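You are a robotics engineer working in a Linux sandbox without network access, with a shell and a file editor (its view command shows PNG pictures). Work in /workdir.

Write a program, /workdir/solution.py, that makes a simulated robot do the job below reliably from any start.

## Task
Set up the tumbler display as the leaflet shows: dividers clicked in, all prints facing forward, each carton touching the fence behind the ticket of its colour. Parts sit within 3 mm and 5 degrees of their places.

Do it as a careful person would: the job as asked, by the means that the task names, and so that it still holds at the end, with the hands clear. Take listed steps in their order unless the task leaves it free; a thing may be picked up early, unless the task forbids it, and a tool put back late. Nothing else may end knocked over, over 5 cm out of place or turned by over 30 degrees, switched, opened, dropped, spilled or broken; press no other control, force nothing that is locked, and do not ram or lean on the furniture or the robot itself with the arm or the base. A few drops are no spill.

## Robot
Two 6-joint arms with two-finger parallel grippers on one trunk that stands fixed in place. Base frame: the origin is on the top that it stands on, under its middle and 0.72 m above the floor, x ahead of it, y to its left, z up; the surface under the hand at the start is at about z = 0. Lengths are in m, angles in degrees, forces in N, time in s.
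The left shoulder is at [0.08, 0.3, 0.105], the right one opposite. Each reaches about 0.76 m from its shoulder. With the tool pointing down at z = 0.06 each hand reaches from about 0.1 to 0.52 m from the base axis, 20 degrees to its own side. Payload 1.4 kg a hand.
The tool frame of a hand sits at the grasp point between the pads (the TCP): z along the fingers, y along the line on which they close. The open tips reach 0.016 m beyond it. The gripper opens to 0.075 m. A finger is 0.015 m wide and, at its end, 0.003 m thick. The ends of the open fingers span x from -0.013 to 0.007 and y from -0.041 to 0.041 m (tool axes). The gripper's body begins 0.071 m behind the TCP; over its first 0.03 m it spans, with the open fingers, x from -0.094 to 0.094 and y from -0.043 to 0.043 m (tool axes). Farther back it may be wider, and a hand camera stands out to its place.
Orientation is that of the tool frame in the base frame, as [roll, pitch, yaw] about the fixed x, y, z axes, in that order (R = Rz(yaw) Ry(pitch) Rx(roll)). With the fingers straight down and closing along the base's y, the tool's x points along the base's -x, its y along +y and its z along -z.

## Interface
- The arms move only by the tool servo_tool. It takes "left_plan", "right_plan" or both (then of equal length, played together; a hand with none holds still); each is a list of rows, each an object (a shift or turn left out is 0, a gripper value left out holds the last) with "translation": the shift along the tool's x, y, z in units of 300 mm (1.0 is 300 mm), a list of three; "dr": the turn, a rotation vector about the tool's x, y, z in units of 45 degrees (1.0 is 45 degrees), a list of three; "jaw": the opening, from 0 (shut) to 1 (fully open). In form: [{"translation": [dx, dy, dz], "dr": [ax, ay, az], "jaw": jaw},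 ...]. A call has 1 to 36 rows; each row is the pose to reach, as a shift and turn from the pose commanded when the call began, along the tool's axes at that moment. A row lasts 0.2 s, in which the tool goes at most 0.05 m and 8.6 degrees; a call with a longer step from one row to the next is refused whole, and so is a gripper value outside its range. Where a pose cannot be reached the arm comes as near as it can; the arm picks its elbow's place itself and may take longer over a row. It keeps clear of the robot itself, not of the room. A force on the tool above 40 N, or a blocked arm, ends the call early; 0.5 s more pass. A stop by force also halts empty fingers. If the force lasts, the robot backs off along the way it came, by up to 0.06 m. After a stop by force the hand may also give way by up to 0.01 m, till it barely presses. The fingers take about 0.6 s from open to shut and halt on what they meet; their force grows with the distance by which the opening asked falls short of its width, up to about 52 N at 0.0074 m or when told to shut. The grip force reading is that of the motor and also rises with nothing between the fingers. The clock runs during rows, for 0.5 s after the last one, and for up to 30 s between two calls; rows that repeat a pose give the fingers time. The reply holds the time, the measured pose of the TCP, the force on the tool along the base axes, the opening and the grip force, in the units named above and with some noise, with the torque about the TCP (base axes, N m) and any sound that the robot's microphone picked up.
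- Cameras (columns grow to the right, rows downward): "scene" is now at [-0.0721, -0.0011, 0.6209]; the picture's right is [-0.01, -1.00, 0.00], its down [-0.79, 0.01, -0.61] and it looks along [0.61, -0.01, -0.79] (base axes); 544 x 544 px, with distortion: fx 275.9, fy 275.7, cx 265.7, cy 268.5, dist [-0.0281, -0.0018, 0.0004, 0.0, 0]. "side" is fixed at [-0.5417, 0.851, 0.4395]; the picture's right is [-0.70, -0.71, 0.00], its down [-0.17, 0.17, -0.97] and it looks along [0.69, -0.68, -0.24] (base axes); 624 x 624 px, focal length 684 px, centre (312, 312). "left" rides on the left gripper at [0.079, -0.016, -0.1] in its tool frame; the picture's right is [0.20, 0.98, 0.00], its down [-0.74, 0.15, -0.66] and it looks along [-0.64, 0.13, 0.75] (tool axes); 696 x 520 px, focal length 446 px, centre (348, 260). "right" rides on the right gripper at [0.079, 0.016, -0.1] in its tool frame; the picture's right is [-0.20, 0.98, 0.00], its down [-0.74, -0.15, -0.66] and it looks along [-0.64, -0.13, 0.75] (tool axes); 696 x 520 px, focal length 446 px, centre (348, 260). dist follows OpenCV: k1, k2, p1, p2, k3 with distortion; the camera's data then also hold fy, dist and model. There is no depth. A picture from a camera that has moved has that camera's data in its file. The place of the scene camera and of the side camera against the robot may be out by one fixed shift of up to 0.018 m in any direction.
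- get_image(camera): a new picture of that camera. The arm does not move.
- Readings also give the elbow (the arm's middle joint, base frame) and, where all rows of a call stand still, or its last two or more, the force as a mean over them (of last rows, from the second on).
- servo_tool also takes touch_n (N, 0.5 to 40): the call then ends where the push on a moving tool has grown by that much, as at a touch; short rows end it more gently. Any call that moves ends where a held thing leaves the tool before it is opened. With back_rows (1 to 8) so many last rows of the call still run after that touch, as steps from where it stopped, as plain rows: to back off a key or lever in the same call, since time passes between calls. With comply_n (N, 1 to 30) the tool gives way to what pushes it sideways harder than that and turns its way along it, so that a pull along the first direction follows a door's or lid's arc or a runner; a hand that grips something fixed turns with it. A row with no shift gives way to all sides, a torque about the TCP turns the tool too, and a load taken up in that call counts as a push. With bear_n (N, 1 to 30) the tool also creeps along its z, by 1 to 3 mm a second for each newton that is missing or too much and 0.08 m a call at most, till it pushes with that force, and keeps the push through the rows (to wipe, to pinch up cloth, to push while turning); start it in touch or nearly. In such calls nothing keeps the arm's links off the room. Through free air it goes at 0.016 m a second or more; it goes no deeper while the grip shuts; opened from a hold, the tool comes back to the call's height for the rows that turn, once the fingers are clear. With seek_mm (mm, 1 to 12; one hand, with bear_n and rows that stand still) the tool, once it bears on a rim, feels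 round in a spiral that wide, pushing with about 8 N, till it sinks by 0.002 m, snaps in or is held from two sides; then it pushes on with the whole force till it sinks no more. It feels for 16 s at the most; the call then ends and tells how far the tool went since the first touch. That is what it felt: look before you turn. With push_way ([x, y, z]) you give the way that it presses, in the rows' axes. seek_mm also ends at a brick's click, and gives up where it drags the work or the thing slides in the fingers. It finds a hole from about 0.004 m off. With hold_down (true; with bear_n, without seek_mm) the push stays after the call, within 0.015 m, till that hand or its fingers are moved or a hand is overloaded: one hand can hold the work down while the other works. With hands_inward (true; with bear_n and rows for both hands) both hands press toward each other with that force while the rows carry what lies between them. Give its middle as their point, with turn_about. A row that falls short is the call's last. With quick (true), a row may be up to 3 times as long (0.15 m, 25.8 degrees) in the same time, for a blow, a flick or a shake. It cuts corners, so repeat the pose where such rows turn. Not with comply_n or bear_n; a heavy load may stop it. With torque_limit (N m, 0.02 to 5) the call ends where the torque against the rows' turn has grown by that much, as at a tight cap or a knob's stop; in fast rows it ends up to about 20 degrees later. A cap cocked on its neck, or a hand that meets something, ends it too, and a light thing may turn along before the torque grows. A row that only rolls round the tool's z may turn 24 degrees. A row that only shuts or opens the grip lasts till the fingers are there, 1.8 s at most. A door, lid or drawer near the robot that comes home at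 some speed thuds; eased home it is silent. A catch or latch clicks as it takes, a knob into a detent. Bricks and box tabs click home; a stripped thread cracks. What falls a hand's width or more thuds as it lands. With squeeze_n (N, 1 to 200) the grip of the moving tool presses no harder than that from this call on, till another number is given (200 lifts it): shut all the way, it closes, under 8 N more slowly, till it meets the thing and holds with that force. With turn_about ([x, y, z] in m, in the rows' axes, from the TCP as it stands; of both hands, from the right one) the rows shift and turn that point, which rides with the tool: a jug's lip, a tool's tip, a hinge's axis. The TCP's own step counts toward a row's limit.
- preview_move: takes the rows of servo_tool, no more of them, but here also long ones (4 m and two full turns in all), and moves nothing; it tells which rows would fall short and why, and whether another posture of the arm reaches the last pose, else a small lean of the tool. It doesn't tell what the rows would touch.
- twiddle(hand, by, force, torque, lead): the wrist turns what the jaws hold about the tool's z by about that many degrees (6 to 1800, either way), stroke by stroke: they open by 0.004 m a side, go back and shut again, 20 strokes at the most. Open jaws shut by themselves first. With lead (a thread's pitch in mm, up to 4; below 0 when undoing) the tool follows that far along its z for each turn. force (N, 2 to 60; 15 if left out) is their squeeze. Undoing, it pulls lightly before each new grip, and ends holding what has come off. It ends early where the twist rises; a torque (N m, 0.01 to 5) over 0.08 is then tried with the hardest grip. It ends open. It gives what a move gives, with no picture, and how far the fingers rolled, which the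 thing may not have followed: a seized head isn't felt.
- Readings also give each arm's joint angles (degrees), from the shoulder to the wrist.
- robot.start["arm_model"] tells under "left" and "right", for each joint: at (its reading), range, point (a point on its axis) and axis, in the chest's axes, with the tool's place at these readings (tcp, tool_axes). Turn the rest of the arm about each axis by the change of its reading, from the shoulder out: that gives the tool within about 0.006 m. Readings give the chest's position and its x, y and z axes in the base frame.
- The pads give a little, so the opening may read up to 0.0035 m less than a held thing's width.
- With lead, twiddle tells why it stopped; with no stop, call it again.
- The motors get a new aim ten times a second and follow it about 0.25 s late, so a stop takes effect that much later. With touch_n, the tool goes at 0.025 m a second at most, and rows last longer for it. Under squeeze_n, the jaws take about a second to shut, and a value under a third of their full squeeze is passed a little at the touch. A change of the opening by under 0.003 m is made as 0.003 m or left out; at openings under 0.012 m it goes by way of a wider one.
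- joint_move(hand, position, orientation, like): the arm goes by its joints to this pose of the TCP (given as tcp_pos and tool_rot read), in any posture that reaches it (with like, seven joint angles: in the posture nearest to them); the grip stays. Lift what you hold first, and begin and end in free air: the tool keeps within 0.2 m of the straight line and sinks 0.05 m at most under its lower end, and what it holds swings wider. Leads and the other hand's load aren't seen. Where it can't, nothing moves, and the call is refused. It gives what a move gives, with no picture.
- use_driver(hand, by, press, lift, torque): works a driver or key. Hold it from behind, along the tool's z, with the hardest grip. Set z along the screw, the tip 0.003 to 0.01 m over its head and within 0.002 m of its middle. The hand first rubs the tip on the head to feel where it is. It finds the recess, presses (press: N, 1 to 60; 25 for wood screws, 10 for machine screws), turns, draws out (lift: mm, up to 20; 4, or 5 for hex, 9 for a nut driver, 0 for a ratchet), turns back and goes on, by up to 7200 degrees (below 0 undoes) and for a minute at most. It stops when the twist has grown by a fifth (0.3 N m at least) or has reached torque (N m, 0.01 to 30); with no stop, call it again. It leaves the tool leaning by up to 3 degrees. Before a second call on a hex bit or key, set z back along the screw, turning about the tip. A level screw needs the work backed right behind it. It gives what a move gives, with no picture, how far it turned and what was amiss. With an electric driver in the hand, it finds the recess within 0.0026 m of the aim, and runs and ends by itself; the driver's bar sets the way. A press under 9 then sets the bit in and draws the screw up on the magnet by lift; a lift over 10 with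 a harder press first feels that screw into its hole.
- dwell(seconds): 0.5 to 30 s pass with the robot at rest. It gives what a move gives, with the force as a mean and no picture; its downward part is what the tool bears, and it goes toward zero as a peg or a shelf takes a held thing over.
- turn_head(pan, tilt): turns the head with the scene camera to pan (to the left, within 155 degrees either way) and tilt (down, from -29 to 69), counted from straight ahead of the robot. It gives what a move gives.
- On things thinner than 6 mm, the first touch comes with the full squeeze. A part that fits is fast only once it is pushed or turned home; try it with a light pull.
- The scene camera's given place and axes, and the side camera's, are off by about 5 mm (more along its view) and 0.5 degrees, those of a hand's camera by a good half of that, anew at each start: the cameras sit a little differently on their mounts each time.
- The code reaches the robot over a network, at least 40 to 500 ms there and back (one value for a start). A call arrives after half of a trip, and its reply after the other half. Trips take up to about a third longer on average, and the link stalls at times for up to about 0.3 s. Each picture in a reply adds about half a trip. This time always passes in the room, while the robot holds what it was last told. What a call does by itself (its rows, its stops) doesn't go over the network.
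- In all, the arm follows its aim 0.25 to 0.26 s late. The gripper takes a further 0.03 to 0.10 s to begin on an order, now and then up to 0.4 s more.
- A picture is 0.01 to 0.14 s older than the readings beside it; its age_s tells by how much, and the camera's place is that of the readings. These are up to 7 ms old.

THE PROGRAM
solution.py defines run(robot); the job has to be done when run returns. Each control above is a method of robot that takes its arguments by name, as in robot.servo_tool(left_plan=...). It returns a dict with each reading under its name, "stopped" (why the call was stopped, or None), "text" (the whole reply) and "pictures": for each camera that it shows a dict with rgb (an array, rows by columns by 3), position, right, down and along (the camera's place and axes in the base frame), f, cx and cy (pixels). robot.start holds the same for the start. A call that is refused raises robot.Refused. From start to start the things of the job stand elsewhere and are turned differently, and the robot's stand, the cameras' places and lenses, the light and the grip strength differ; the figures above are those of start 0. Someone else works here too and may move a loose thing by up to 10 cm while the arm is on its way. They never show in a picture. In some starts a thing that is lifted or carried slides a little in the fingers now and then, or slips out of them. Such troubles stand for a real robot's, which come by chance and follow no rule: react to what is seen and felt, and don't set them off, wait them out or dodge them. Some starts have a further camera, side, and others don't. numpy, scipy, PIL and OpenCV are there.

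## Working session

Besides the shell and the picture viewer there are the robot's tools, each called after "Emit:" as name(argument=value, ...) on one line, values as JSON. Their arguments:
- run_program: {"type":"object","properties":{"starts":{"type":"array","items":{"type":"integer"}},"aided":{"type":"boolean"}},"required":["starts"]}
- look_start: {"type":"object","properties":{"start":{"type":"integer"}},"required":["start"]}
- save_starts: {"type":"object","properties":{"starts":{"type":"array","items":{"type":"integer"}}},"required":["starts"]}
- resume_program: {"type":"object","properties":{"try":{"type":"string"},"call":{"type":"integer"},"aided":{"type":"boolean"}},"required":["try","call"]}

Start 0 reads:
time: 0.0
left_tcp_pos: [0.3056, 0.297, 0.1245]
left_tool_rot: [-179.7, -1.0, 180.0]
left_contact_force: [-0.6, -0.4, -0.4]
left_moment: [0.0, 0.02, -0.04]
left_gripper_width: 0.0751
left_gripper_force: 0.1
left_joint angles: [0.5, 4.7, 0.0, 100.0, 76.3, 89.7, 0.5]
left_elbow: [0.101, 0.3, 0.3679]
right_tcp_pos: [0.3979, -0.2971, 0.1177]
right_tool_rot: [179.9, -1.9, -180.0]
right_contact_force: [0.0, -1.0, 0.6]
right_moment: [0.0, 0.0, 0.03]
right_gripper_width: 0.0751
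right_gripper_force: 0.1
right_joint angles: [0.4, 26.6, 0.0, 73.8, 81.6, 89.9, 0.4]
right_elbow: [0.198, -0.299, 0.341]
chest position: [0.0001, -0.0001, 0.1049]
chest axes: [[1.0, 0.0, 0.0], [0.0, 1.0, 0.0], [0.0, 0.0, 1.0]]
head pan, tilt: [-0.7, 52.4]
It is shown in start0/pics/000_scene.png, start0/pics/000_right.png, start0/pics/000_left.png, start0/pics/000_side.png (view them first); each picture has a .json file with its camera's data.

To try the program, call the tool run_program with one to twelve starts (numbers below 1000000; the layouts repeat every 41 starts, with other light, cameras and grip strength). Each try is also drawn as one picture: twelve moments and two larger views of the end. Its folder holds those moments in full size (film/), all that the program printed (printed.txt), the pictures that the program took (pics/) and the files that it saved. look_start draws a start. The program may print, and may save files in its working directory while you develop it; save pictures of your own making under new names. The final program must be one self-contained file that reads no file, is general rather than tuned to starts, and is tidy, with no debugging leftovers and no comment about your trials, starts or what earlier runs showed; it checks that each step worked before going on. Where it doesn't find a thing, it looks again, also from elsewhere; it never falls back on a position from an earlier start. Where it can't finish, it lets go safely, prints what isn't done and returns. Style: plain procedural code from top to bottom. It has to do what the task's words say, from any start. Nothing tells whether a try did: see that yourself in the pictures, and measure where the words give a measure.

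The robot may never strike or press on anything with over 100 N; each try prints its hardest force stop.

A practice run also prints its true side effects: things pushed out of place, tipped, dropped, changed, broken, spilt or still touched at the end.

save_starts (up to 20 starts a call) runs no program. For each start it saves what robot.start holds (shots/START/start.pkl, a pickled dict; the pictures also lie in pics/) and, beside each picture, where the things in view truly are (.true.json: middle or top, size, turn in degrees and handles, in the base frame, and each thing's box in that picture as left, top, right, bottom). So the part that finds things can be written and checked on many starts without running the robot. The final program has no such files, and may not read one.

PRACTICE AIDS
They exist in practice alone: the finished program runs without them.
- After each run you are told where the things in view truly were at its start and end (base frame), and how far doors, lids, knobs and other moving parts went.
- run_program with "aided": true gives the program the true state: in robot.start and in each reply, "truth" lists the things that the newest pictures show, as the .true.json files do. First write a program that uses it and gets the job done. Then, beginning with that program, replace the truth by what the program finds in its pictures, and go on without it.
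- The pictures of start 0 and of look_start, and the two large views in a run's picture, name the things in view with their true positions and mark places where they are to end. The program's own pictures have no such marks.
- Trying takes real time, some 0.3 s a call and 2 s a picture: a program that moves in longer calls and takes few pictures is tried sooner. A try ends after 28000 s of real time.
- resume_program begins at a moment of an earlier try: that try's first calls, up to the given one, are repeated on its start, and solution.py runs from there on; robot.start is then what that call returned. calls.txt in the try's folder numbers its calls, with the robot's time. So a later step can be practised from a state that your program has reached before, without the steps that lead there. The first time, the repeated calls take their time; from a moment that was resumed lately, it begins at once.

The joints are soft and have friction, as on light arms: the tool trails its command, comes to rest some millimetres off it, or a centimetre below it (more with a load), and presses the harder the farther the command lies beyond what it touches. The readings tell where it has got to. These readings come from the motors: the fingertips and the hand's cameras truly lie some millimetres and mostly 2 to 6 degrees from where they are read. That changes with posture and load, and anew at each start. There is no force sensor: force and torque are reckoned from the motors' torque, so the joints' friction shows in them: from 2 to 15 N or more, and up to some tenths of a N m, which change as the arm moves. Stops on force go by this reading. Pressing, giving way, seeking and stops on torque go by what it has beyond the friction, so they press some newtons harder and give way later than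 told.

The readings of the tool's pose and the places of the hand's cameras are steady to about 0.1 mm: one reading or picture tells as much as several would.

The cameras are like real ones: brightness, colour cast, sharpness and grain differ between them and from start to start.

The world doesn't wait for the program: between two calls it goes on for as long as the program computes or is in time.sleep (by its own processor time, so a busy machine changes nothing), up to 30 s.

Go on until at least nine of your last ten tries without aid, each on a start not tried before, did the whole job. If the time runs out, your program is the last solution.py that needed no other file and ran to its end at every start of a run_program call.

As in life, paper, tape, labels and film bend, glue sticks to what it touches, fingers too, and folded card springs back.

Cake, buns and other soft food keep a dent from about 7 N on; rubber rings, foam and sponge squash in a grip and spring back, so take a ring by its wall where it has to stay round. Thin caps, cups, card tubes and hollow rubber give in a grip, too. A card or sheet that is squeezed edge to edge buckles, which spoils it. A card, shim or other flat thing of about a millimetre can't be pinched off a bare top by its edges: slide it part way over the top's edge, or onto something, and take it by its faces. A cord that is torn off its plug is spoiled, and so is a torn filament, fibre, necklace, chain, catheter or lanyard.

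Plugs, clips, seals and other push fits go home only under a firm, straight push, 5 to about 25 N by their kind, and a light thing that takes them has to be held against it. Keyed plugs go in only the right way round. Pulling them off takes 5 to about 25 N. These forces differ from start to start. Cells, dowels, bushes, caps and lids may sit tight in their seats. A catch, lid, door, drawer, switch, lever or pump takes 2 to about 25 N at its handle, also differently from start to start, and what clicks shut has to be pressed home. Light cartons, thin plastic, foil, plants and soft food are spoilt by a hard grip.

```bash
cd /workdir; ls -laR . | head -60; nproc; free -g; python3 -c "import cv2, scipy, numpy; print(cv2.__version__, scipy.__version__, numpy.__version__)"
```

```text
.:
total 16
drwxr-xr-x  4 agent agent 4096 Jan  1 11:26 .
drwxr-xr-x 22 root  root  4096 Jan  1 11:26 ..
drwxr-xr-x  2 agent agent 4096 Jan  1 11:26 pics
drwxr-xr-x  3 agent agent 4096 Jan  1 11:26 start0

./pics:
total 8
drwxr-xr-x 2 agent agent 4096 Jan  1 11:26 .
drwxr-xr-x 4 agent agent 4096 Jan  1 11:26 ..

./start0:
total 12
drwxr-xr-x 3 agent agent 4096 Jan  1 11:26 .
drwxr-xr-x 4 agent agent 4096 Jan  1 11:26 ..
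drwxr-xr-x 2 agent agent 4096 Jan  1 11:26 pics

./start0/pics:
total 1732
drwxr-xr-x 2 agent agent   4096 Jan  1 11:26 .
drwxr-xr-x 3 agent agent   4096 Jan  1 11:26 ..
-rw-r--r-- 1 agent agent    197 Jan  1  1970 000_left.json
-rw-r--r-- 1 agent agent 383669 Jan  1  1970 000_left.png
-rw-r--r-- 1 agent agent    200 Jan  1  1970 000_right.json
-rw-r--r-- 1 agent agent 420395 Jan  1  1970 000_right.png
-rw-r--r-- 1 agent agent    275 Jan  1  1970 000_scene.json
-rw-r--r-- 1 agent agent 382140 Jan  1  1970 000_scene.png
-rw-r--r-- 1 agent agent    196 Jan  1  1970 000_side.json
-rw-r--r-- 1 agent agent 555014 Jan  1  1970 000_side.png
2
               total        used        free      shared  buff/cache   available
Mem:               3           0           3           0           0           3
Swap:              0           0           0
4.12.0 1.16.1 2.3.5
```

View /workdir/start0/pics/000_scene.png

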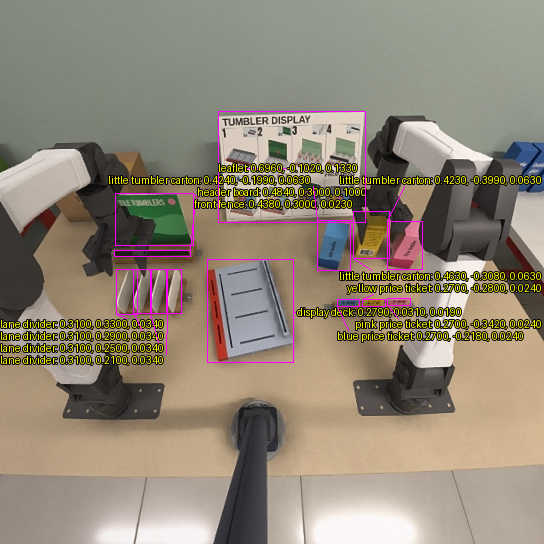

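View /workdir/start0/pics/000_right.png

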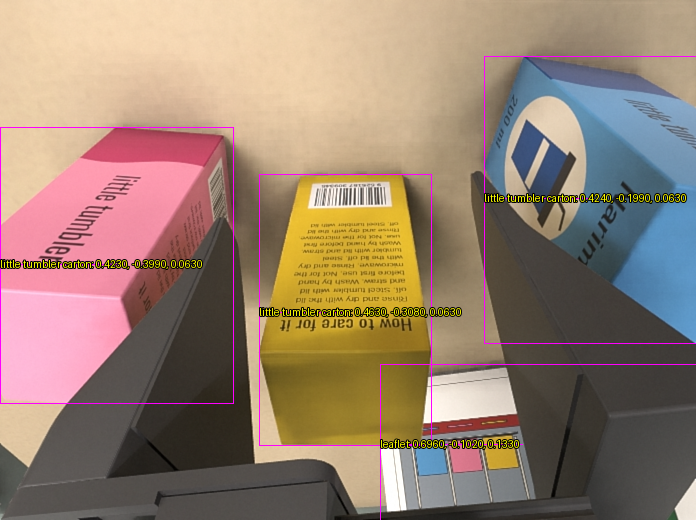

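View /workdir/start0/pics/000_left.png

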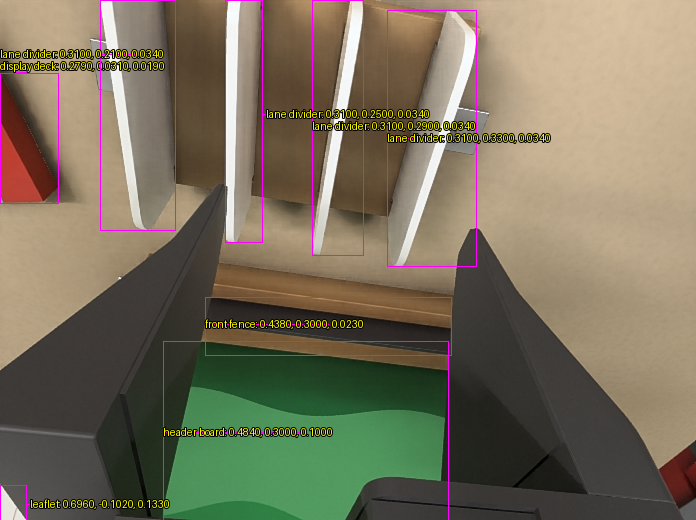

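View /workdir/start0/pics/000_side.png

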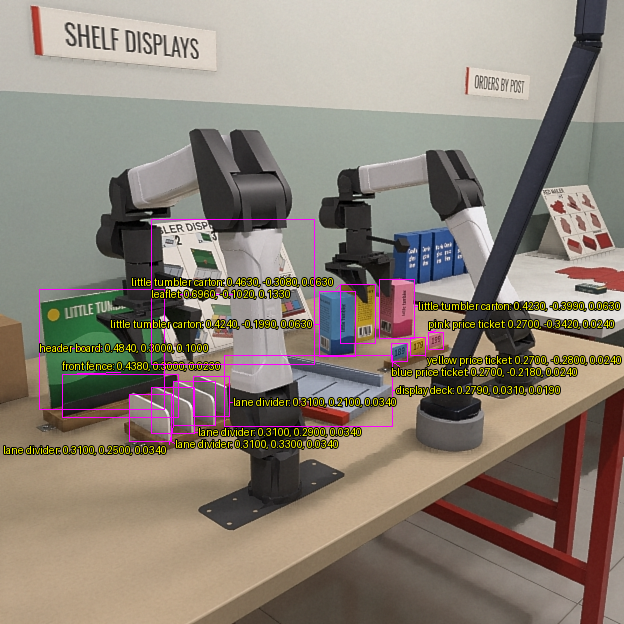

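Emit:
save_starts(starts=[0,1,2,3,4,5,6,7,8,9,10,11,12,13,14,15,16,17,18,19])

```text
shots/0: start.pkl, pics/000_scene.true.json, pics/000_right.true.json, pics/000_left.true.json, pics/000_side.true.json
shots/1: start.pkl, pics/000_scene.true.json, pics/000_right.true.json, pics/000_left.true.json, pics/000_side.true.json
shots/2: start.pkl, pics/000_scene.true.json, pics/000_right.true.json, pics/000_left.true.json, pics/000_side.true.json
shots/3: start.pkl, pics/000_scene.true.json, pics/000_right.true.json, pics/000_left.true.json, pics/000_side.true.json
shots/4: start.pkl, pics/000_scene.true.json, pics/000_right.true.json, pics/000_left.true.json, pics/000_side.true.json
shots/5: start.pkl, pics/000_scene.true.json, pics/000_right.true.json, pics/000_left.true.json, pics/000_side.true.json
shots/6: start.pkl, pics/000_scene.true.json, pics/000_right.true.json, pics/000_left.true.json, pics/000_side.true.json
shots/7: start.pkl, pics/000_scene.true.json, pics/000_right.true.json, pics/000_left.true.json, pics/000_side.true.json
shots/8: start.pkl, pics/000_scene.true.json, pics/000_right.true.json, pics/000_left.true.json, pics/000_side.true.json
shots/9: start.pkl, pics/000_scene.true.json, pics/000_right.true.json, pics/000_left.true.json, pics/000_side.true.json
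shots/10: start.pkl, pics/000_scene.true.json, pics/000_right.true.json, pics/000_left.true.json, pics/000_side.true.json
shots/11: start.pkl, pics/000_scene.true.json, pics/000_right.true.json, pics/000_left.true.json, pics/000_side.true.json
shots/12: start.pkl, pics/000_scene.true.json, pics/000_right.true.json, pics/000_left.true.json, pics/000_side.true.json
shots/13: start.pkl, pics/000_scene.true.json, pics/000_right.true.json, pics/000_left.true.json, pics/000_side.true.json
shots/14: start.pkl, pics/000_scene.true.json, pics/000_right.true.json, pics/000_left.true.json, pics/000_side.true.json
shots/15: start.pkl, pics/000_scene.true.json, pics/000_right.true.json, pics/000_left.true.json, pics/000_side.true.json
shots/16: start.pkl, pics/000_scene.true.json, pics/000_right.true.json, pics/000_left.true.json, pics/000_side.true.json
shots/17: start.pkl, pics/000_scene.true.json, pics/000_right.true.json, pics/000_left.true.json, pics/000_side.true.json
shots/18: start.pkl, pics/000_scene.true.json, pics/000_right.true.json, pics/000_left.true.json, pics/000_side.true.json
shots/19: start.pkl, pics/000_scene.true.json, pics/000_right.true.json, pics/000_left.true.json, pics/000_side.true.json
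```

```bash
cd /workdir; cat start0/pics/*.json; ls -R shots | head -40
```

```text
{"position": [0.23, 0.2811, 0.2259], "right": [-0.2046, 0.9789, -0.0004], "down": [0.7494, 0.1569, 0.6432], "along": [0.6297, 0.1313, -0.7656], "f": 446.1, "cx": 348.0, "cy": 260.0, "age_s": 0.036}{"position": [0.3227, -0.2805, 0.2201], "right": [0.2008, 0.9796, -0.004], "down": [0.7604, -0.1532, 0.6312], "along": [0.6177, -0.1298, -0.7756], "f": 446.1, "cx": 348.0, "cy": 260.0, "age_s": 0.031}{"position": [-0.0721, -0.0011, 0.6209], "right": [-0.012, -0.9999, 0.0], "down": [-0.792, 0.0095, -0.6104], "along": [0.6104, -0.0073, -0.7921], "f": 275.9, "cx": 265.7, "cy": 268.5, "fy": 275.7, "dist": [-0.0281, -0.0018, 0.0004, 0.0, 0], "model": "radial", "age_s": 0.038}{"position": [-0.5417, 0.851, 0.4395], "right": [-0.701, -0.7131, 0.0], "down": [-0.1683, 0.1654, -0.9718], "along": [0.693, -0.6812, -0.236], "f": 683.8, "cx": 312.0, "cy": 312.0, "age_s": 0.047}shots:
0
1
10
11
12
13
14
15
16
17
18
19
2
3
4
5
6
7
8
9

shots/0:
pics
start.pkl

shots/0/pics:
000_left.json
000_left.png
000_left.true.json
000_right.json
000_right.png
000_right.true.json
000_scene.json
000_scene.png
000_scene.true.json
000_side.json
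000_side.png
000_side.true.json
```

```bash
cd /workdir; cat shots/0/pics/000_scene.true.json; echo; cat shots/0/pics/000_side.true.json | head -c 1500; python3 -c "
import pickle
d=pickle.load(open('shots/0/start.pkl','rb'))
for k,v in d.items():
    if k=='pictures':
        for c,p in v.items(): print(c,{a:(b.shape if hasattr(b,'shape') and a=='rgb' else b) for a,b in p.items()})
    else: print(k,':',v)
"
```

```text
{"time_s": 0.0, "things": [{"name": "display deck", "centre": [0.279, 0.031, 0.019], "size": [0.25, 0.172, 0.038], "yaw": -168.0, "tilt": 0, "foot_top_z": [0.0, 0.038], "box": [207, 259, 293, 362]}, {"name": "front fence", "centre": [0.438, 0.3, 0.023], "size": [0.21, 0.003, 0.036], "yaw": -90.0, "tilt": 0, "foot_top_z": [0.005, 0.041], "box": [114, 250, 190, 256]}, {"name": "header board", "centre": [0.484, 0.3, 0.1], "size": [0.21, 0.004, 0.19], "yaw": -90.0, "tilt": 1, "foot_top_z": [0.005, 0.195], "box": [115, 193, 193, 245]}, {"name": "little tumbler carton", "centre": [0.463, -0.308, 0.063], "size": [0.056, 0.056, 0.125], "yaw": 82.0, "tilt": 0, "foot_top_z": [0.0, 0.125], "box": [353, 211, 389, 258]}, {"name": "yellow price ticket", "centre": [0.27, -0.28, 0.024], "size": [0.048, 0.003, 0.038], "yaw": -90.0, "tilt": 0, "foot_top_z": [0.005, 0.043], "box": [362, 299, 385, 306]}, {"name": "little tumbler carton", "centre": [0.423, -0.399, 0.063], "size": [0.056, 0.056, 0.125], "yaw": -14.0, "tilt": 0, "foot_top_z": [0.0, 0.125], "box": [387, 221, 422, 269]}, {"name": "pink price ticket", "centre": [0.27, -0.342, 0.024], "size": [0.048, 0.003, 0.038], "yaw": -90.0, "tilt": 0, "foot_top_z": [0.005, 0.043], "box": [387, 298, 410, 305]}, {"name": "little tumbler carton", "centre": [0.424, -0.199, 0.063], "size": [0.056, 0.056, 0.125], "yaw": -18.0, "tilt":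 0, "foot_top_z": [0.0, 0.125], "box": [317, 220, 350, 270]}, {"name": "blue price ticket", "centre": [0.27, -0.218, 0.024], "size": [0.048, 0.003, 0.038], "yaw": -90.0, "tilt": 0, "foot_top_z": [0.005, 0.043], "box": [337, 299, 359, 306]}, {"name": "lane divider", "centre": [0.31, 0.33, 0.034], "size": [0.004, 0.108, 0.056], "yaw": -90.0, "tilt": 0, "foot_top_z": [0.006, 0.062], "box": [116, 269, 137, 314]}, {"name": "lane divider", "centre": [0.31, 0.29, 0.034], "size": [0.004, 0.108, 0.056], "yaw": -90.0, "tilt": 0, "foot_top_z": [0.006, 0.062], "box": [133, 269, 151, 313]}, {"name": "lane divider", "centre": [0.31, 0.25, 0.034], "size": [0.004, 0.108, 0.056], "yaw": -90.0, "tilt": 0, "foot_top_z": [0.006, 0.062], "box": [150, 269, 166, 313]}, {"name": "lane divider", "centre": [0.31, 0.21, 0.034], "size": [0.004, 0.108, 0.056], "yaw": -90.0, "tilt": 0, "foot_top_z": [0.006, 0.062], "box": [167, 269, 181, 313]}, {"name": "leaflet", "centre": [0.696, -0.102, 0.133], "size": [0.42, 0.193, 0.265], "yaw": -87.0, "tilt": 0, "foot_top_z": [0.0, 0.265], "box": [218, 111, 365, 222]}]}
{"time_s": 0.0, "things": [{"name": "display deck", "centre": [0.279, 0.031, 0.019], "size": [0.25, 0.172, 0.038], "yaw": -168.0, "tilt": 0, "foot_top_z": [0.0, 0.038], "box": [224, 355, 392, 426]}, {"name": "front fence", "centre": [0.438, 0.3, 0.023], "size": [0.21, 0.003, 0.036], "yaw": -90.0, "tilt": 0, "foot_top_z": [0.005, 0.041], "box": [62, 374, 178, 417]}, {"name": "header board", "centre": [0.484, 0.3, 0.1], "size": [0.21, 0.004, 0.19], "yaw": -90.0, "tilt": 1, "foot_top_z": [0.005, 0.195], "box": [39, 289, 164, 409]}, {"name": "little tumbler carton", "centre": [0.463, -0.308, 0.063], "size": [0.056, 0.056, 0.125], "yaw": 82.0, "tilt": 0, "foot_top_z": [0.0, 0.125], "box": [340, 284,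 375, 343]}, {"name": "yellow price ticket", "centre": [0.27, -0.28, 0.024], "size": [0.048, 0.003, 0.038], "yaw": -90.0, "tilt": 0, "foot_top_z": [0.005, 0.043], "box": [410, 337, 425, 355]}, {"name": "little tumbler carton", "centre": [0.423, -0.399, 0.063], "size": [0.056, 0.056, 0.125], "yaw": -14.0, "tilt": 0, "foot_top_z": [0.0, 0.125], "box": [379, 279, 414, 338]}, {"name": "pink price ticket", "centre": [0.27, -0.342, 0.024], "size": [0.048, 0.003, 0.038], "yaw": -90.0, "tilt": 0, "foot_top_z": [0.005, 0.043], "box": [428, 332, 443, 349]}, {"name": "little tumbler carton", "centre": [0.424, -0.199, 0.063], "size": [0.056, 0.056, 0.125], "yaw": -18.0, "tilt": 0, "foot_top_z": [0.0, 0.125], "box": [319, 291, 355, 356]}, {"name": "blue price ticket", "centre": [0.27, -0.218, 0.024]stopped : None
text : time: 0.0
left_tcp_pos: [0.3056, 0.297, 0.1245]
left_tool_rot: [-179.7, -1.0, 180.0]
left_contact_force: [-0.6, -0.4, -0.4]
left_moment: [0.0, 0.02, -0.04]
left_gripper_width: 0.0751
left_gripper_force: 0.1
left_joint angles: [0.5, 4.7, 0.0, 100.0, 76.3, 89.7, 0.5]
left_elbow: [0.101, 0.3, 0.3679]
right_tcp_pos: [0.3979, -0.2971, 0.1177]
right_tool_rot: [179.9, -1.9, -180.0]
right_contact_force: [0.0, -1.0, 0.6]
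right_moment: [0.0, 0.0, 0.03]
right_gripper_width: 0.0751
right_gripper_force: 0.1
right_joint angles: [0.4, 26.6, 0.0, 73.8, 81.6, 89.9, 0.4]
right_elbow: [0.198, -0.299, 0.341]
chest position: [0.0001, -0.0001, 0.1049]
chest axes: [[1.0, 0.0, 0.0], [0.0, 1.0, 0.0], [0.0, 0.0, 1.0]]
head pan, tilt: [-0.7, 52.4]
time : 0.0
left_tcp_pos : [0.3056, 0.297, 0.1245]
left_tool_rot : [-179.7, -1.0, 180.0]
left_contact_force : [-0.6, -0.4, -0.4]
left_moment : [0.0, 0.02, -0.04]
left_gripper_width : 0.0751
left_gripper_force : 0.1
left_joint angles : [0.5, 4.7, 0.0, 100.0, 76.3, 89.7, 0.5]
left_elbow : [0.101, 0.3, 0.3679]
right_tcp_pos : [0.3979, -0.2971, 0.1177]
right_tool_rot : [179.9, -1.9, -180.0]
right_contact_force : [0.0, -1.0, 0.6]
right_moment : [0.0, 0.0, 0.03]
right_gripper_width : 0.0751
right_gripper_force : 0.1
right_joint angles : [0.4, 26.6, 0.0, 73.8, 81.6, 89.9, 0.4]
right_elbow : [0.198, -0.299, 0.341]
chest position : [0.0001, -0.0001, 0.1049]
chest axes : [[1.0, 0.0, 0.0], [0.0, 1.0, 0.0], [0.0, 0.0, 1.0]]
head pan, tilt : [-0.7, 52.4]
scene {'position': array([-0.0721, -0.0011,  0.6209]), 'right': array([-0.012 , -0.9999,  0.    ]), 'down': array([-0.792 ,  0.0095, -0.6104]), 'along': array([ 0.6104, -0.0073, -0.7921]), 'f': 275.9, 'cx': 265.7, 'cy': 268.5, 'fy': 275.7, 'dist': array([-0.0281, -0.0018,  0.0004,  0.    ,  0.    ]), 'model': 'radial', 'age_s': 0.038, 'rgb': (544, 544, 3)}
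right {'position': array([ 0.3227, -0.2805,  0.2201]), 'right': array([ 0.2008,  0.9796, -0.004 ]), 'down': array([ 0.7604, -0.1532,  0.6312]), 'along': array([ 0.6177, -0.1298, -0.7756]), 'f': 446.1, 'cx': 348.0, 'cy': 260.0, 'age_s': 0.031, 'rgb': (520, 696, 3)}
left {'position': array([0.23  , 0.2811, 0.2259]), 'right': array([-2.046e-01,  9.789e-01, -4.000e-04]), 'down': array([0.7494, 0.1569, 0.6432]), 'along': array([ 0.6297,  0.1313, -0.7656]), 'f': 446.1, 'cx': 348.0, 'cy': 260.0, 'age_s': 0.036, 'rgb': (520, 696, 3)}
side {'position': array([-0.5417,  0.851 ,  0.4395]), 'right': array([-0.701 , -0.7131,  0.    ]), 'down': array([-0.1683,  0.1654, -0.9718]), 'along': array([ 0.693 , -0.6812, -0.236 ]), 'f': 683.8, 'cx': 312.0, 'cy': 312.0, 'age_s': 0.047, 'rgb': (624, 624, 3)}
arm_model : {'left': {'at': [0.48, 4.66, 0.0, 100.04, 76.26, 89.74, 0.47], 'range': [[-148.0, 173.0], [-88.0, 118.0], [0.0, 0.0], [2.0, 175.0], [-88.0, 88.0], [2.0, 178.0], [-118.0, 118.0]], 'point': [[0.06, 0.3, -0.0409], [0.08, 0.2998, 0.0], [0.08, 0.2998, 0.0], [0.1014, 0.2996, 0.2632], [0.3536, 0.2975, 0.259], [0.3919, 0.2972, 0.1844], [0.3518, 0.2974, 0.1498]], 'axis': [[0.0, 0.0, -1.0], [0.0083, 1.0, 0.0], [0.0, 0.0, 0.0], [0.0083, 1.0, 0.0], [0.0083, 1.0, 0.0], [0.9998, -0.0083, -0.0167], [0.0167, 0.0044, 0.9999]], 'slides': [False, False, False, False, False, False, False], 'tcp': [0.3056, 0.2968, 0.0195], 'tool_axes': [[-0.9999, 0.0001, 0.0167], [0.0, 1.0, -0.0044], [-0.0167, -0.0044, -0.9999]]}, 'right': {'at': [0.4, 26.56, 0.0, 73.76, 81.57, 89.86, 0.37], 'range': [[-148.0, 173.0], [-88.0, 118.0], [0.0, 0.0], [2.0, 175.0], [-88.0, 88.0], [2.0, 178.0], [-118.0, 118.0]], 'point': [[0.06, -0.3, -0.0409], [0.08, -0.2998, 0.0], [0.08, -0.2998, 0.0], [0.198, -0.299, 0.2362], [0.4498, -0.2972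, 0.2513], [0.4869, -0.297, 0.176], [0.4462, -0.2972, 0.1421]], 'axis': [[0.0, 0.0, 1.0], [-0.007, 1.0, 0.0], [0.0, 0.0, 0.0], [-0.007, 1.0, 0.0], [-0.007, 1.0, 0.0], [-0.9994, -0.007, 0.033], [-0.033, 0.0022, -0.9995]], 'slides': [False, False, False, False, False, False, False], 'tcp': [0.3979, -0.2969, 0.0126], 'tool_axes': [[-0.9995, -0.0006, 0.033], [-0.0005, 1.0, 0.0022], [-0.033, 0.0022, -0.9995]]}}
```

Emit:
save_starts(starts=[20,21,22,23,24,25,26,27,28,29,30,31,32,33,34,35,36,37,38,39])

```text
shots/20: start.pkl, pics/000_scene.true.json, pics/000_right.true.json, pics/000_left.true.json, pics/000_side.true.json
shots/21: start.pkl, pics/000_scene.true.json, pics/000_right.true.json, pics/000_left.true.json, pics/000_side.true.json
shots/22: start.pkl, pics/000_scene.true.json, pics/000_right.true.json, pics/000_left.true.json, pics/000_side.true.json
shots/23: start.pkl, pics/000_scene.true.json, pics/000_right.true.json, pics/000_left.true.json, pics/000_side.true.json
shots/24: start.pkl, pics/000_scene.true.json, pics/000_right.true.json, pics/000_left.true.json, pics/000_side.true.json
shots/25: start.pkl, pics/000_scene.true.json, pics/000_right.true.json, pics/000_left.true.json, pics/000_side.true.json
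shots/26: start.pkl, pics/000_scene.true.json, pics/000_right.true.json, pics/000_left.true.json, pics/000_side.true.json
shots/27: start.pkl, pics/000_scene.true.json, pics/000_right.true.json, pics/000_left.true.json, pics/000_side.true.json
shots/28: start.pkl, pics/000_scene.true.json, pics/000_right.true.json, pics/000_left.true.json, pics/000_side.true.json
shots/29: start.pkl, pics/000_scene.true.json, pics/000_right.true.json, pics/000_left.true.json, pics/000_side.true.json
shots/30: start.pkl, pics/000_scene.true.json, pics/000_right.true.json, pics/000_left.true.json, pics/000_side.true.json
shots/31: start.pkl, pics/000_scene.true.json, pics/000_right.true.json, pics/000_left.true.json, pics/000_side.true.json
shots/32: start.pkl, pics/000_scene.true.json, pics/000_right.true.json, pics/000_left.true.json, pics/000_side.true.json
shots/33: start.pkl, pics/000_scene.true.json, pics/000_right.true.json, pics/000_left.true.json, pics/000_side.true.json
shots/34: start.pkl, pics/000_scene.true.json, pics/000_right.true.json, pics/000_left.true.json, pics/000_side.true.json
shots/35: start.pkl, pics/000_scene.true.json, pics/000_right.true.json, pics/000_left.true.json, pics/000_side.true.json
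shots/36: start.pkl, pics/000_scene.true.json, pics/000_right.true.json, pics/000_left.true.json, pics/000_side.true.json
shots/37: start.pkl, pics/000_scene.true.json, pics/000_right.true.json, pics/000_left.true.json, pics/000_side.true.json
shots/38: start.pkl, pics/000_scene.true.json, pics/000_right.true.json, pics/000_left.true.json, pics/000_side.true.json
shots/39: start.pkl, pics/000_scene.true.json, pics/000_right.true.json, pics/000_left.true.json, pics/000_side.true.json
```

```bash
cd /workdir; cat > tab.py <<'E'
import json,pickle
for s in range(40):
    t=json.load(open(f'shots/{s}/pics/000_scene.true.json'))['things']
    d=pickle.load(open(f'shots/{s}/start.pkl','rb'))
    print('==',s,list(d['pictures']),d['left_tcp_pos'],d['right_tcp_pos'],d['head pan, tilt'],d['pictures']['scene']['position'],d['pictures']['scene']['f'], d['pictures']['scene']['rgb'].shape)
    if s<8:
      for x in t: print('   ',x['name'],x['centre'],x['size'],x['yaw'],x['tilt'])
E
python3 tab.py
```

```text
== 0 ['scene', 'right', 'left', 'side'] [0.3056, 0.297, 0.1245] [0.3979, -0.2971, 0.1177] [-0.7, 52.4] [-0.0721 -0.0011  0.6209] 275.9 (544, 544, 3)
    display deck [0.279, 0.031, 0.019] [0.25, 0.172, 0.038] -168.0 0
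    front fence [0.438, 0.3, 0.023] [0.21, 0.003, 0.036] -90.0 0
    header board [0.484, 0.3, 0.1] [0.21, 0.004, 0.19] -90.0 1
    little tumbler carton [0.463, -0.308, 0.063] [0.056, 0.056, 0.125] 82.0 0
    yellow price ticket [0.27, -0.28, 0.024] [0.048, 0.003, 0.038] -90.0 0
    little tumbler carton [0.423, -0.399, 0.063] [0.056, 0.056, 0.125] -14.0 0
    pink price ticket [0.27, -0.342, 0.024] [0.048, 0.003, 0.038] -90.0 0
    little tumbler carton [0.424, -0.199, 0.063] [0.056, 0.056, 0.125] -18.0 0
    blue price ticket [0.27, -0.218, 0.024] [0.048, 0.003, 0.038] -90.0 0
    lane divider [0.31, 0.33, 0.034] [0.004, 0.108, 0.056] -90.0 0
    lane divider [0.31, 0.29, 0.034] [0.004, 0.108, 0.056] -90.0 0
    lane divider [0.31, 0.25, 0.034] [0.004, 0.108, 0.056] -90.0 0
    lane divider [0.31, 0.21, 0.034] [0.004, 0.108, 0.056] -90.0 0
    leaflet [0.696, -0.102, 0.133] [0.42, 0.193, 0.265] -87.0 0
== 1 ['scene', 'right', 'left', 'side'] [0.3078, 0.297, 0.1187] [0.3986, -0.2998, 0.1232] [-7.4, 45.3] [-0.0646 -0.0124  0.6322] 252.4 (544, 544, 3)
    display deck [0.335, -0.071, 0.019] [0.25, 0.172, 0.038] -161.0 0
    front fence [0.388, 0.2, 0.023] [0.21, 0.003, 0.036] -90.0 0
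    header board [0.434, 0.2, 0.1] [0.21, 0.004, 0.19] -90.0 1
    little tumbler carton [0.461, -0.337, 0.063] [0.056, 0.056, 0.125] 72.0 0
    yellow price ticket [0.22, -0.38, 0.024] [0.048, 0.003, 0.038] -90.0 0
    little tumbler carton [0.437, -0.45, 0.063] [0.056, 0.056, 0.125] -19.0 0
    pink price ticket [0.22, -0.442, 0.024] [0.048, 0.003, 0.038] -90.0 0
    little tumbler carton [0.34, -0.303, 0.063] [0.056, 0.056, 0.125] 85.0 0
    blue price ticket [0.22, -0.318, 0.024] [0.048, 0.003, 0.038] -90.0 0
    lane divider [0.26, 0.23, 0.034] [0.004, 0.108, 0.056] -90.0 0
    lane divider [0.26, 0.19, 0.034] [0.004, 0.108, 0.056] -90.0 0
    lane divider [0.26, 0.15, 0.034] [0.004, 0.108, 0.056] -90.0 0
    lane divider [0.26, 0.11, 0.034] [0.004, 0.108, 0.056] -90.0 0
    leaflet [0.634, -0.163, 0.133] [0.42, 0.193, 0.265] -87.0 0
    tumbler shipping case [0.65, 0.41, 0.068] [0.24, 0.18, 0.135] -87.0 0
== 2 ['scene', 'right', 'left', 'side'] [0.3965, 0.2962, 0.1101] [0.3976, -0.2964, 0.1183] [-23.5, 58.5] [-0.087  -0.0317  0.612 ] 300.6 (544, 544, 3)
    display deck [0.265, -0.278, 0.019] [0.25, 0.172, 0.038] 15.0 0
    front fence [0.388, 0.0, 0.023] [0.21, 0.003, 0.036] -90.0 0
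    header board [0.434, 0.0, 0.1] [0.21, 0.004, 0.19] -90.0 1
    little tumbler carton [0.432, -0.626, 0.063] [0.056, 0.056, 0.125] 94.0 0
    yellow price ticket [0.22, -0.58, 0.024] [0.048, 0.003, 0.038] -90.0 0
    little tumbler carton [0.308, -0.586, 0.063] [0.056, 0.056, 0.125] 119.0 0
    pink price ticket [0.22, -0.642, 0.024] [0.048, 0.003, 0.038] -90.0 0
    little tumbler carton [0.301, -0.452, 0.063] [0.056, 0.056, 0.125] 121.0 0
    blue price ticket [0.22, -0.518, 0.024] [0.048, 0.003, 0.038] -90.0 0
    lane divider [0.26, 0.03, 0.034] [0.004, 0.108, 0.056] -90.0 0
    lane divider [0.26, -0.01, 0.034] [0.004, 0.108, 0.056] -90.0 0
    lane divider [0.26, -0.05, 0.034] [0.004, 0.108, 0.056] -90.0 0
    lane divider [0.26, -0.09, 0.034] [0.004, 0.108, 0.056] -90.0 0
    leaflet [0.573, -0.355, 0.133] [0.42, 0.193, 0.265] -82.0 0
    tumbler shipping case [0.65, 0.21, 0.068] [0.24, 0.18, 0.135] -87.0 0
== 3 ['scene', 'right', 'left', 'side'] [0.3974, 0.2975, 0.111] [0.3977, -0.2967, 0.1192] [-15.1, 48.5] [-0.0706 -0.0242  0.627 ] 245.2 (544, 544, 3)
    display deck [0.311, -0.156, 0.019] [0.25, 0.172, 0.038] -84.0 0
    front fence [0.338, 0.15, 0.023] [0.21, 0.003, 0.036] -90.0 0
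    header board [0.384, 0.15, 0.1] [0.21, 0.004, 0.19] -90.0 1
    little tumbler carton [0.415, -0.436, 0.063] [0.056, 0.056, 0.125] 83.0 0
    yellow price ticket [0.17, -0.43, 0.024] [0.048, 0.003, 0.038] -90.0 0
    little tumbler carton [0.282, -0.507, 0.063] [0.056, 0.056, 0.125] 37.0 0
    pink price ticket [0.17, -0.492, 0.024] [0.048, 0.003, 0.038] -90.0 0
    little tumbler carton [0.321, -0.35, 0.063] [0.056, 0.056, 0.125] 23.0 0
    blue price ticket [0.17, -0.368, 0.024] [0.048, 0.003, 0.038] -90.0 0
    lane divider [0.21, 0.18, 0.034] [0.004, 0.108, 0.056] -90.0 0
    lane divider [0.21, 0.14, 0.034] [0.004, 0.108, 0.056] -90.0 0
    lane divider [0.21, 0.1, 0.034] [0.004, 0.108, 0.056] -90.0 0
    lane divider [0.21, 0.06, 0.034] [0.004, 0.108, 0.056] -90.0 0
    tumbler shipping case [0.6, 0.36, 0.068] [0.24, 0.18, 0.135] -87.0 0
    leaflet [0.558, -0.138, 0.133] [0.42, 0.193, 0.265] -98.0 0
== 4 ['scene', 'right', 'left', 'side'] [0.3978, 0.299, 0.1001] [0.1883, -0.6256, 0.1084] [-11.3, 62.3] [-0.0874 -0.0145  0.6069] 269.0 (544, 544, 3)
    display deck [0.234, -0.127, 0.019] [0.25, 0.172, 0.038] 163.0 0
    front fence [0.338, 0.15, 0.023] [0.21, 0.003, 0.036] -90.0 0
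    header board [0.384, 0.15, 0.1] [0.21, 0.004, 0.19] -90.0 1
    little tumbler carton [0.305, -0.434, 0.063] [0.056, 0.056, 0.125] 102.0 0
    yellow price ticket [0.17, -0.43, 0.024] [0.048, 0.003, 0.038] -90.0 0
    little tumbler carton [0.394, -0.466, 0.063] [0.056, 0.056, 0.125] 38.0 0
    pink price ticket [0.17, -0.492, 0.024] [0.048, 0.003, 0.038] -90.0 0
    little tumbler carton [0.232, -0.312, 0.063] [0.056, 0.056, 0.125] 113.0 0
    blue price ticket [0.17, -0.368, 0.024] [0.048, 0.003, 0.038] -90.0 0
    lane divider [0.21, 0.18, 0.034] [0.004, 0.108, 0.056] -90.0 0
    lane divider [0.21, 0.14, 0.034] [0.004, 0.108, 0.056] -90.0 0
    lane divider [0.21, 0.1, 0.034] [0.004, 0.108, 0.056] -90.0 0
    lane divider [0.21, 0.06, 0.034] [0.004, 0.108, 0.056] -90.0 0
    tumbler shipping case [0.6, 0.36, 0.068] [0.24, 0.18, 0.135] -87.0 0
    leaflet [0.512, -0.128, 0.133] [0.42, 0.193, 0.265] -88.0 0
== 5 ['scene', 'right', 'left', 'side'] [0.3882, 0.2205, 0.1223] [0.3074, -0.2971, 0.122] [5.8, 54.9] [-0.0758  0.0085  0.6171] 255.8 (544, 544, 3)
    display deck [0.287, 0.101, 0.019] [0.25, 0.172, 0.038] 41.0 0
    front fence [0.438, 0.4, 0.023] [0.21, 0.003, 0.036] -90.0 0
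    header board [0.484, 0.4, 0.1] [0.21, 0.004, 0.19] -90.0 1
    little tumbler carton [0.329, -0.183, 0.063] [0.056, 0.056, 0.125] 85.0 0
    yellow price ticket [0.27, -0.18, 0.024] [0.048, 0.003, 0.038] -90.0 0
    little tumbler carton [0.377, -0.285, 0.063] [0.056, 0.056, 0.125] 32.0 0
    pink price ticket [0.27, -0.242, 0.024] [0.048, 0.003, 0.038] -90.0 0
    little tumbler carton [0.447, -0.108, 0.063] [0.056, 0.056, 0.125] 124.0 0
    blue price ticket [0.27, -0.118, 0.024] [0.048, 0.003, 0.038] -90.0 0
    lane divider [0.31, 0.43, 0.034] [0.004, 0.108, 0.056] -90.0 0
    lane divider [0.31, 0.39, 0.034] [0.004, 0.108, 0.056] -90.0 0
    lane divider [0.31, 0.35, 0.034] [0.004, 0.108, 0.056] -90.0 0
    lane divider [0.31, 0.31, 0.034] [0.004, 0.108, 0.056] -90.0 0
    leaflet [0.675, -0.118, 0.133] [0.42, 0.193, 0.265] -98.0 0
== 6 ['scene', 'right', 'left', 'side'] [0.399, 0.2967, 0.1194] [0.1885, -0.6281, 0.1109] [-8.0, 57.3] [-0.0794 -0.0114  0.6136] 300.8 (544, 544, 3)
    display deck [0.28, -0.102, 0.019] [0.25, 0.172, 0.038] -59.0 0
    front fence [0.288, 0.2, 0.023] [0.21, 0.003, 0.036] -90.0 0
    header board [0.334, 0.2, 0.1] [0.21, 0.004, 0.19] -90.0 1
    little tumbler carton [0.219, -0.387, 0.063] [0.056, 0.056, 0.125] 109.0 0
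    yellow price ticket [0.12, -0.38, 0.024] [0.048, 0.003, 0.038] -90.0 0
    little tumbler carton [0.31, -0.411, 0.063] [0.056, 0.056, 0.125] -177.0 0
    pink price ticket [0.12, -0.442, 0.024] [0.048, 0.003, 0.038] -90.0 0
    little tumbler carton [0.178, -0.304, 0.063] [0.056, 0.056, 0.125] 94.0 0
    blue price ticket [0.12, -0.318, 0.024] [0.048, 0.003, 0.038] -90.0 0
    lane divider [0.16, 0.23, 0.034] [0.004, 0.108, 0.056] -90.0 0
    lane divider [0.16, 0.19, 0.034] [0.004, 0.108, 0.056] -90.0 0
    lane divider [0.16, 0.15, 0.034] [0.004, 0.108, 0.056] -90.0 0
    lane divider [0.16, 0.11, 0.034] [0.004, 0.108, 0.056] -90.0 0
    tumbler shipping case [0.55, 0.41, 0.068] [0.24, 0.18, 0.135] -87.0 0
== 7 ['scene', 'right', 'left', 'side'] [0.3048, 0.2971, 0.1306] [0.3064, -0.2971, 0.1237] [-2.3, 61.7] [-0.0852 -0.003   0.6076] 251.5 (544, 544, 3)
    display deck [0.242, 0.031, 0.019] [0.25, 0.172, 0.038] -158.0 0
    front fence [0.438, 0.3, 0.023] [0.21, 0.003, 0.036] -90.0 0
    header board [0.484, 0.3, 0.1] [0.21, 0.004, 0.19] -90.0 1
    little tumbler carton [0.397, -0.28, 0.063] [0.056, 0.056, 0.125] 149.0 0
    yellow price ticket [0.27, -0.28, 0.024] [0.048, 0.003, 0.038] -90.0 0
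    little tumbler carton [0.362, -0.413, 0.063] [0.056, 0.056, 0.125] 14.0 0
    pink price ticket [0.27, -0.342, 0.024] [0.048, 0.003, 0.038] -90.0 0
    little tumbler carton [0.453, -0.105, 0.063] [0.056, 0.056, 0.125] -73.0 0
    blue price ticket [0.27, -0.218, 0.024] [0.048, 0.003, 0.038] -90.0 0
    lane divider [0.31, 0.33, 0.034] [0.004, 0.108, 0.056] -90.0 0
    lane divider [0.31, 0.29, 0.034] [0.004, 0.108, 0.056] -90.0 0
    lane divider [0.31, 0.25, 0.034] [0.004, 0.108, 0.056] -90.0 0
    lane divider [0.31, 0.21, 0.034] [0.004, 0.108, 0.056] -90.0 0
    leaflet [0.638, -0.2, 0.133] [0.42, 0.193, 0.265] -86.0 0
== 8 ['scene', 'right', 'left', 'side'] [0.3055, 0.2976, 0.1279] [0.398, -0.2983, 0.1191] [0.3, 58.2] [-8.000e-02  5.000e-04  6.124e-01] 287.0 (544, 544, 3)
== 9 ['scene', 'right', 'left', 'side'] [0.3058, 0.2969, 0.1109] [0.3979, -0.2967, 0.1177] [0.8, 60.1] [-0.0828  0.0011  0.6097] 264.3 (544, 544, 3)
== 10 ['scene', 'right', 'left', 'side'] [0.3048, 0.2972, 0.1256] [0.3865, -0.2211, 0.1204] [1.7, 53.0] [-0.073   0.0026  0.6199] 297.9 (544, 544, 3)
== 11 ['scene', 'right', 'left', 'side'] [0.3045, 0.2973, 0.139] [0.1882, -0.6264, 0.1212] [-13.8, 58.8] [-0.0831 -0.0189  0.6115] 238.2 (544, 544, 3)
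== 12 ['scene', 'right', 'left', 'side'] [0.3985, 0.2962, 0.1096] [0.3048, -0.2973, 0.1241] [-3.1, 58.5] [-0.0805 -0.0042  0.6119] 287.7 (544, 544, 3)
== 13 ['scene', 'right', 'left', 'side'] [0.3065, 0.297, 0.1273] [0.3987, -0.2995, 0.1313] [0.4, 58.9] [-8.100e-02  5.000e-04  6.114e-01] 243.9 (544, 544, 3)
== 14 ['scene', 'right', 'left', 'side'] [0.3975, 0.2965, 0.1108] [0.3957, -0.2964, 0.1194] [-18.2, 51.3] [-0.0751 -0.0279  0.6226] 250.3 (544, 544, 3)
== 15 ['scene', 'right', 'left', 'side'] [0.3966, 0.2963, 0.1068] [0.398, -0.2973, 0.116] [-20.2, 61.1] [-0.0889 -0.0261  0.6084] 281.4 (544, 544, 3)
== 16 ['scene', 'right', 'left', 'side'] [0.3978, 0.2998, 0.1303] [0.3968, -0.2966, 0.1225] [-11.8, 61.6] [-0.0865 -0.0154  0.6077] 251.4 (544, 544, 3)
== 17 ['scene', 'right', 'left', 'side'] [0.3973, 0.2967, 0.1096] [0.3975, -0.2972, 0.1181] [-19.3, 58.8] [-0.0853 -0.0261  0.6115] 245.2 (544, 544, 3)
== 18 ['scene', 'right', 'left', 'side'] [0.3976, 0.2964, 0.1084] [0.3984, -0.2966, 0.1167] [-21.4, 59.2] [-0.0868 -0.0288  0.611 ] 308.2 (544, 544, 3)
== 19 ['scene', 'right', 'left', 'side'] [0.3981, 0.2967, 0.109] [0.3974, -0.2967, 0.1181] [-21.2, 61.4] [-0.0898 -0.0272  0.608 ] 274.1 (544, 544, 3)
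== 20 ['scene', 'right', 'left', 'side'] [0.3053, 0.2972, 0.129] [0.3976, -0.2993, 0.1249] [-10.0, 50.6] [-0.0712 -0.0157  0.6237] 244.5 (544, 544, 3)
== 21 ['scene', 'right', 'left', 'side'] [0.3062, 0.2976, 0.1197] [0.3969, -0.2963, 0.1192] [-0.2, 61.2] [-8.430e-02 -2.000e-04  6.084e-01] 252.1 (544, 544, 3)
== 22 ['scene', 'right', 'left', 'side'] [0.3969, 0.297, 0.1099] [0.3971, -0.2969, 0.1183] [-14.4, 50.2] [-0.0723 -0.0225  0.6243] 245.9 (544, 544, 3)
== 23 ['scene', 'right', 'left', 'side'] [0.3053, 0.297, 0.1286] [0.3033, -0.2969, 0.1258] [-1.6, 45.9] [-0.0644 -0.0027  0.6313] 246.6 (544, 544, 3)
== 24 ['scene', 'right', 'left', 'side'] [0.3977, 0.2999, 0.1077] [0.3982, -0.2962, 0.1184] [-15.1, 52.9] [-0.0758 -0.0227  0.6201] 273.8 (544, 544, 3)
== 25 ['scene', 'right', 'left', 'side'] [0.3039, 0.2972, 0.1419] [0.1872, -0.6276, 0.1169] [-11.3, 51.9] [-0.0732 -0.0173  0.6218] 254.9 (544, 544, 3)
== 26 ['scene', 'right', 'left', 'side'] [0.3047, 0.2969, 0.1375] [0.3979, -0.2971, 0.1227] [1.4, 55.6] [-0.0764  0.002   0.6161] 291.8 (544, 544, 3)
== 27 ['scene', 'right', 'left', 'side'] [0.3856, 0.2212, 0.1362] [0.3067, -0.2969, 0.1238] [-2.4, 49.9] [-0.069  -0.0038  0.6249] 251.1 (544, 544, 3)
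== 28 ['scene', 'right', 'left', 'side'] [0.306, 0.2971, 0.1251] [0.3954, -0.297, 0.1202] [0.5, 50.7] [-0.0701  0.0009  0.6234] 283.0 (544, 544, 3)
== 29 ['scene', 'right', 'left', 'side'] [0.3052, 0.297, 0.1294] [0.3969, -0.2962, 0.1188] [-4.2, 47.9] [-0.0669 -0.0068  0.628 ] 285.8 (544, 544, 3)
== 30 ['scene', 'right', 'left', 'side'] [0.3049, 0.2971, 0.134] [0.3985, -0.2976, 0.1208] [-10.2, 62.7] [-0.0878 -0.013   0.6063] 240.1 (544, 544, 3)
== 31 ['scene', 'right', 'left', 'side'] [0.3072, 0.2973, 0.117] [0.3946, -0.2968, 0.1223] [-0.5, 56.6] [-0.0778 -0.0007  0.6146] 275.4 (544, 544, 3)
== 32 ['scene', 'right', 'left', 'side'] [0.3983, 0.2965, 0.1153] [0.1857, -0.6256, 0.1225] [-21.1, 44.3] [-0.0693 -0.035   0.6339] 251.6 (544, 544, 3)
== 33 ['scene', 'right', 'left', 'side'] [0.3074, 0.2968, 0.1137] [0.3962, -0.2964, 0.1193] [-2.7, 54.6] [-0.0751 -0.004   0.6175] 268.1 (544, 544, 3)
== 34 ['scene', 'right', 'left', 'side'] [0.3951, 0.2966, 0.102] [0.3977, -0.297, 0.1178] [-20.6, 53.3] [-0.0788 -0.0306  0.6196] 286.4 (544, 544, 3)
== 35 ['scene', 'right', 'left', 'side'] [0.3059, 0.2971, 0.1213] [0.306, -0.297, 0.1241] [-2.8, 56.2] [-0.0773 -0.004   0.6152] 250.1 (544, 544, 3)
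== 36 ['scene', 'right', 'left', 'side'] [0.3064, 0.2971, 0.1188] [0.3072, -0.2971, 0.1211] [0.9, 51.6] [-0.0711  0.0015  0.622 ] 290.8 (544, 544, 3)
== 37 ['scene', 'right', 'left', 'side'] [0.3969, 0.2966, 0.1103] [0.3968, -0.297, 0.119] [-21.6, 59.9] [-0.0879 -0.0286  0.6099] 268.0 (544, 544, 3)
== 38 ['scene', 'right', 'left', 'side'] [0.3064, 0.2966, 0.1169] [0.3844, -0.2214, 0.1215] [2.4, 56.3] [-0.0773  0.0034  0.6151] 251.6 (544, 544, 3)
== 39 ['scene', 'right', 'left', 'side'] [0.3974, 0.2971, 0.1096] [0.1885, -0.6251, 0.1175] [-16.8, 55.8] [-0.0802 -0.0241  0.6158] 243.0 (544, 544, 3)
```

```bash
cd /workdir; python3 -c "
from PIL import Image
for k in range(2):
  W=Image.new('RGB',(4*480,3*400))
  for i in range(12):
    s=k*12+i
    im=Image.open(f'shots/{s}/pics/000_scene.png').crop((60,80,480,430)).resize((480,400),Image.LANCZOS)
    W.paste(im,((i%4)*480,(i//4)*400))
  W.save(f'pics/m{k}.png')
Image.open('shots/0/pics/000_scene.png').crop((200,100,400,240)).resize((1400,980),Image.LANCZOS).save('pics/leaf0.png')
"
```

```text
(no output)
```

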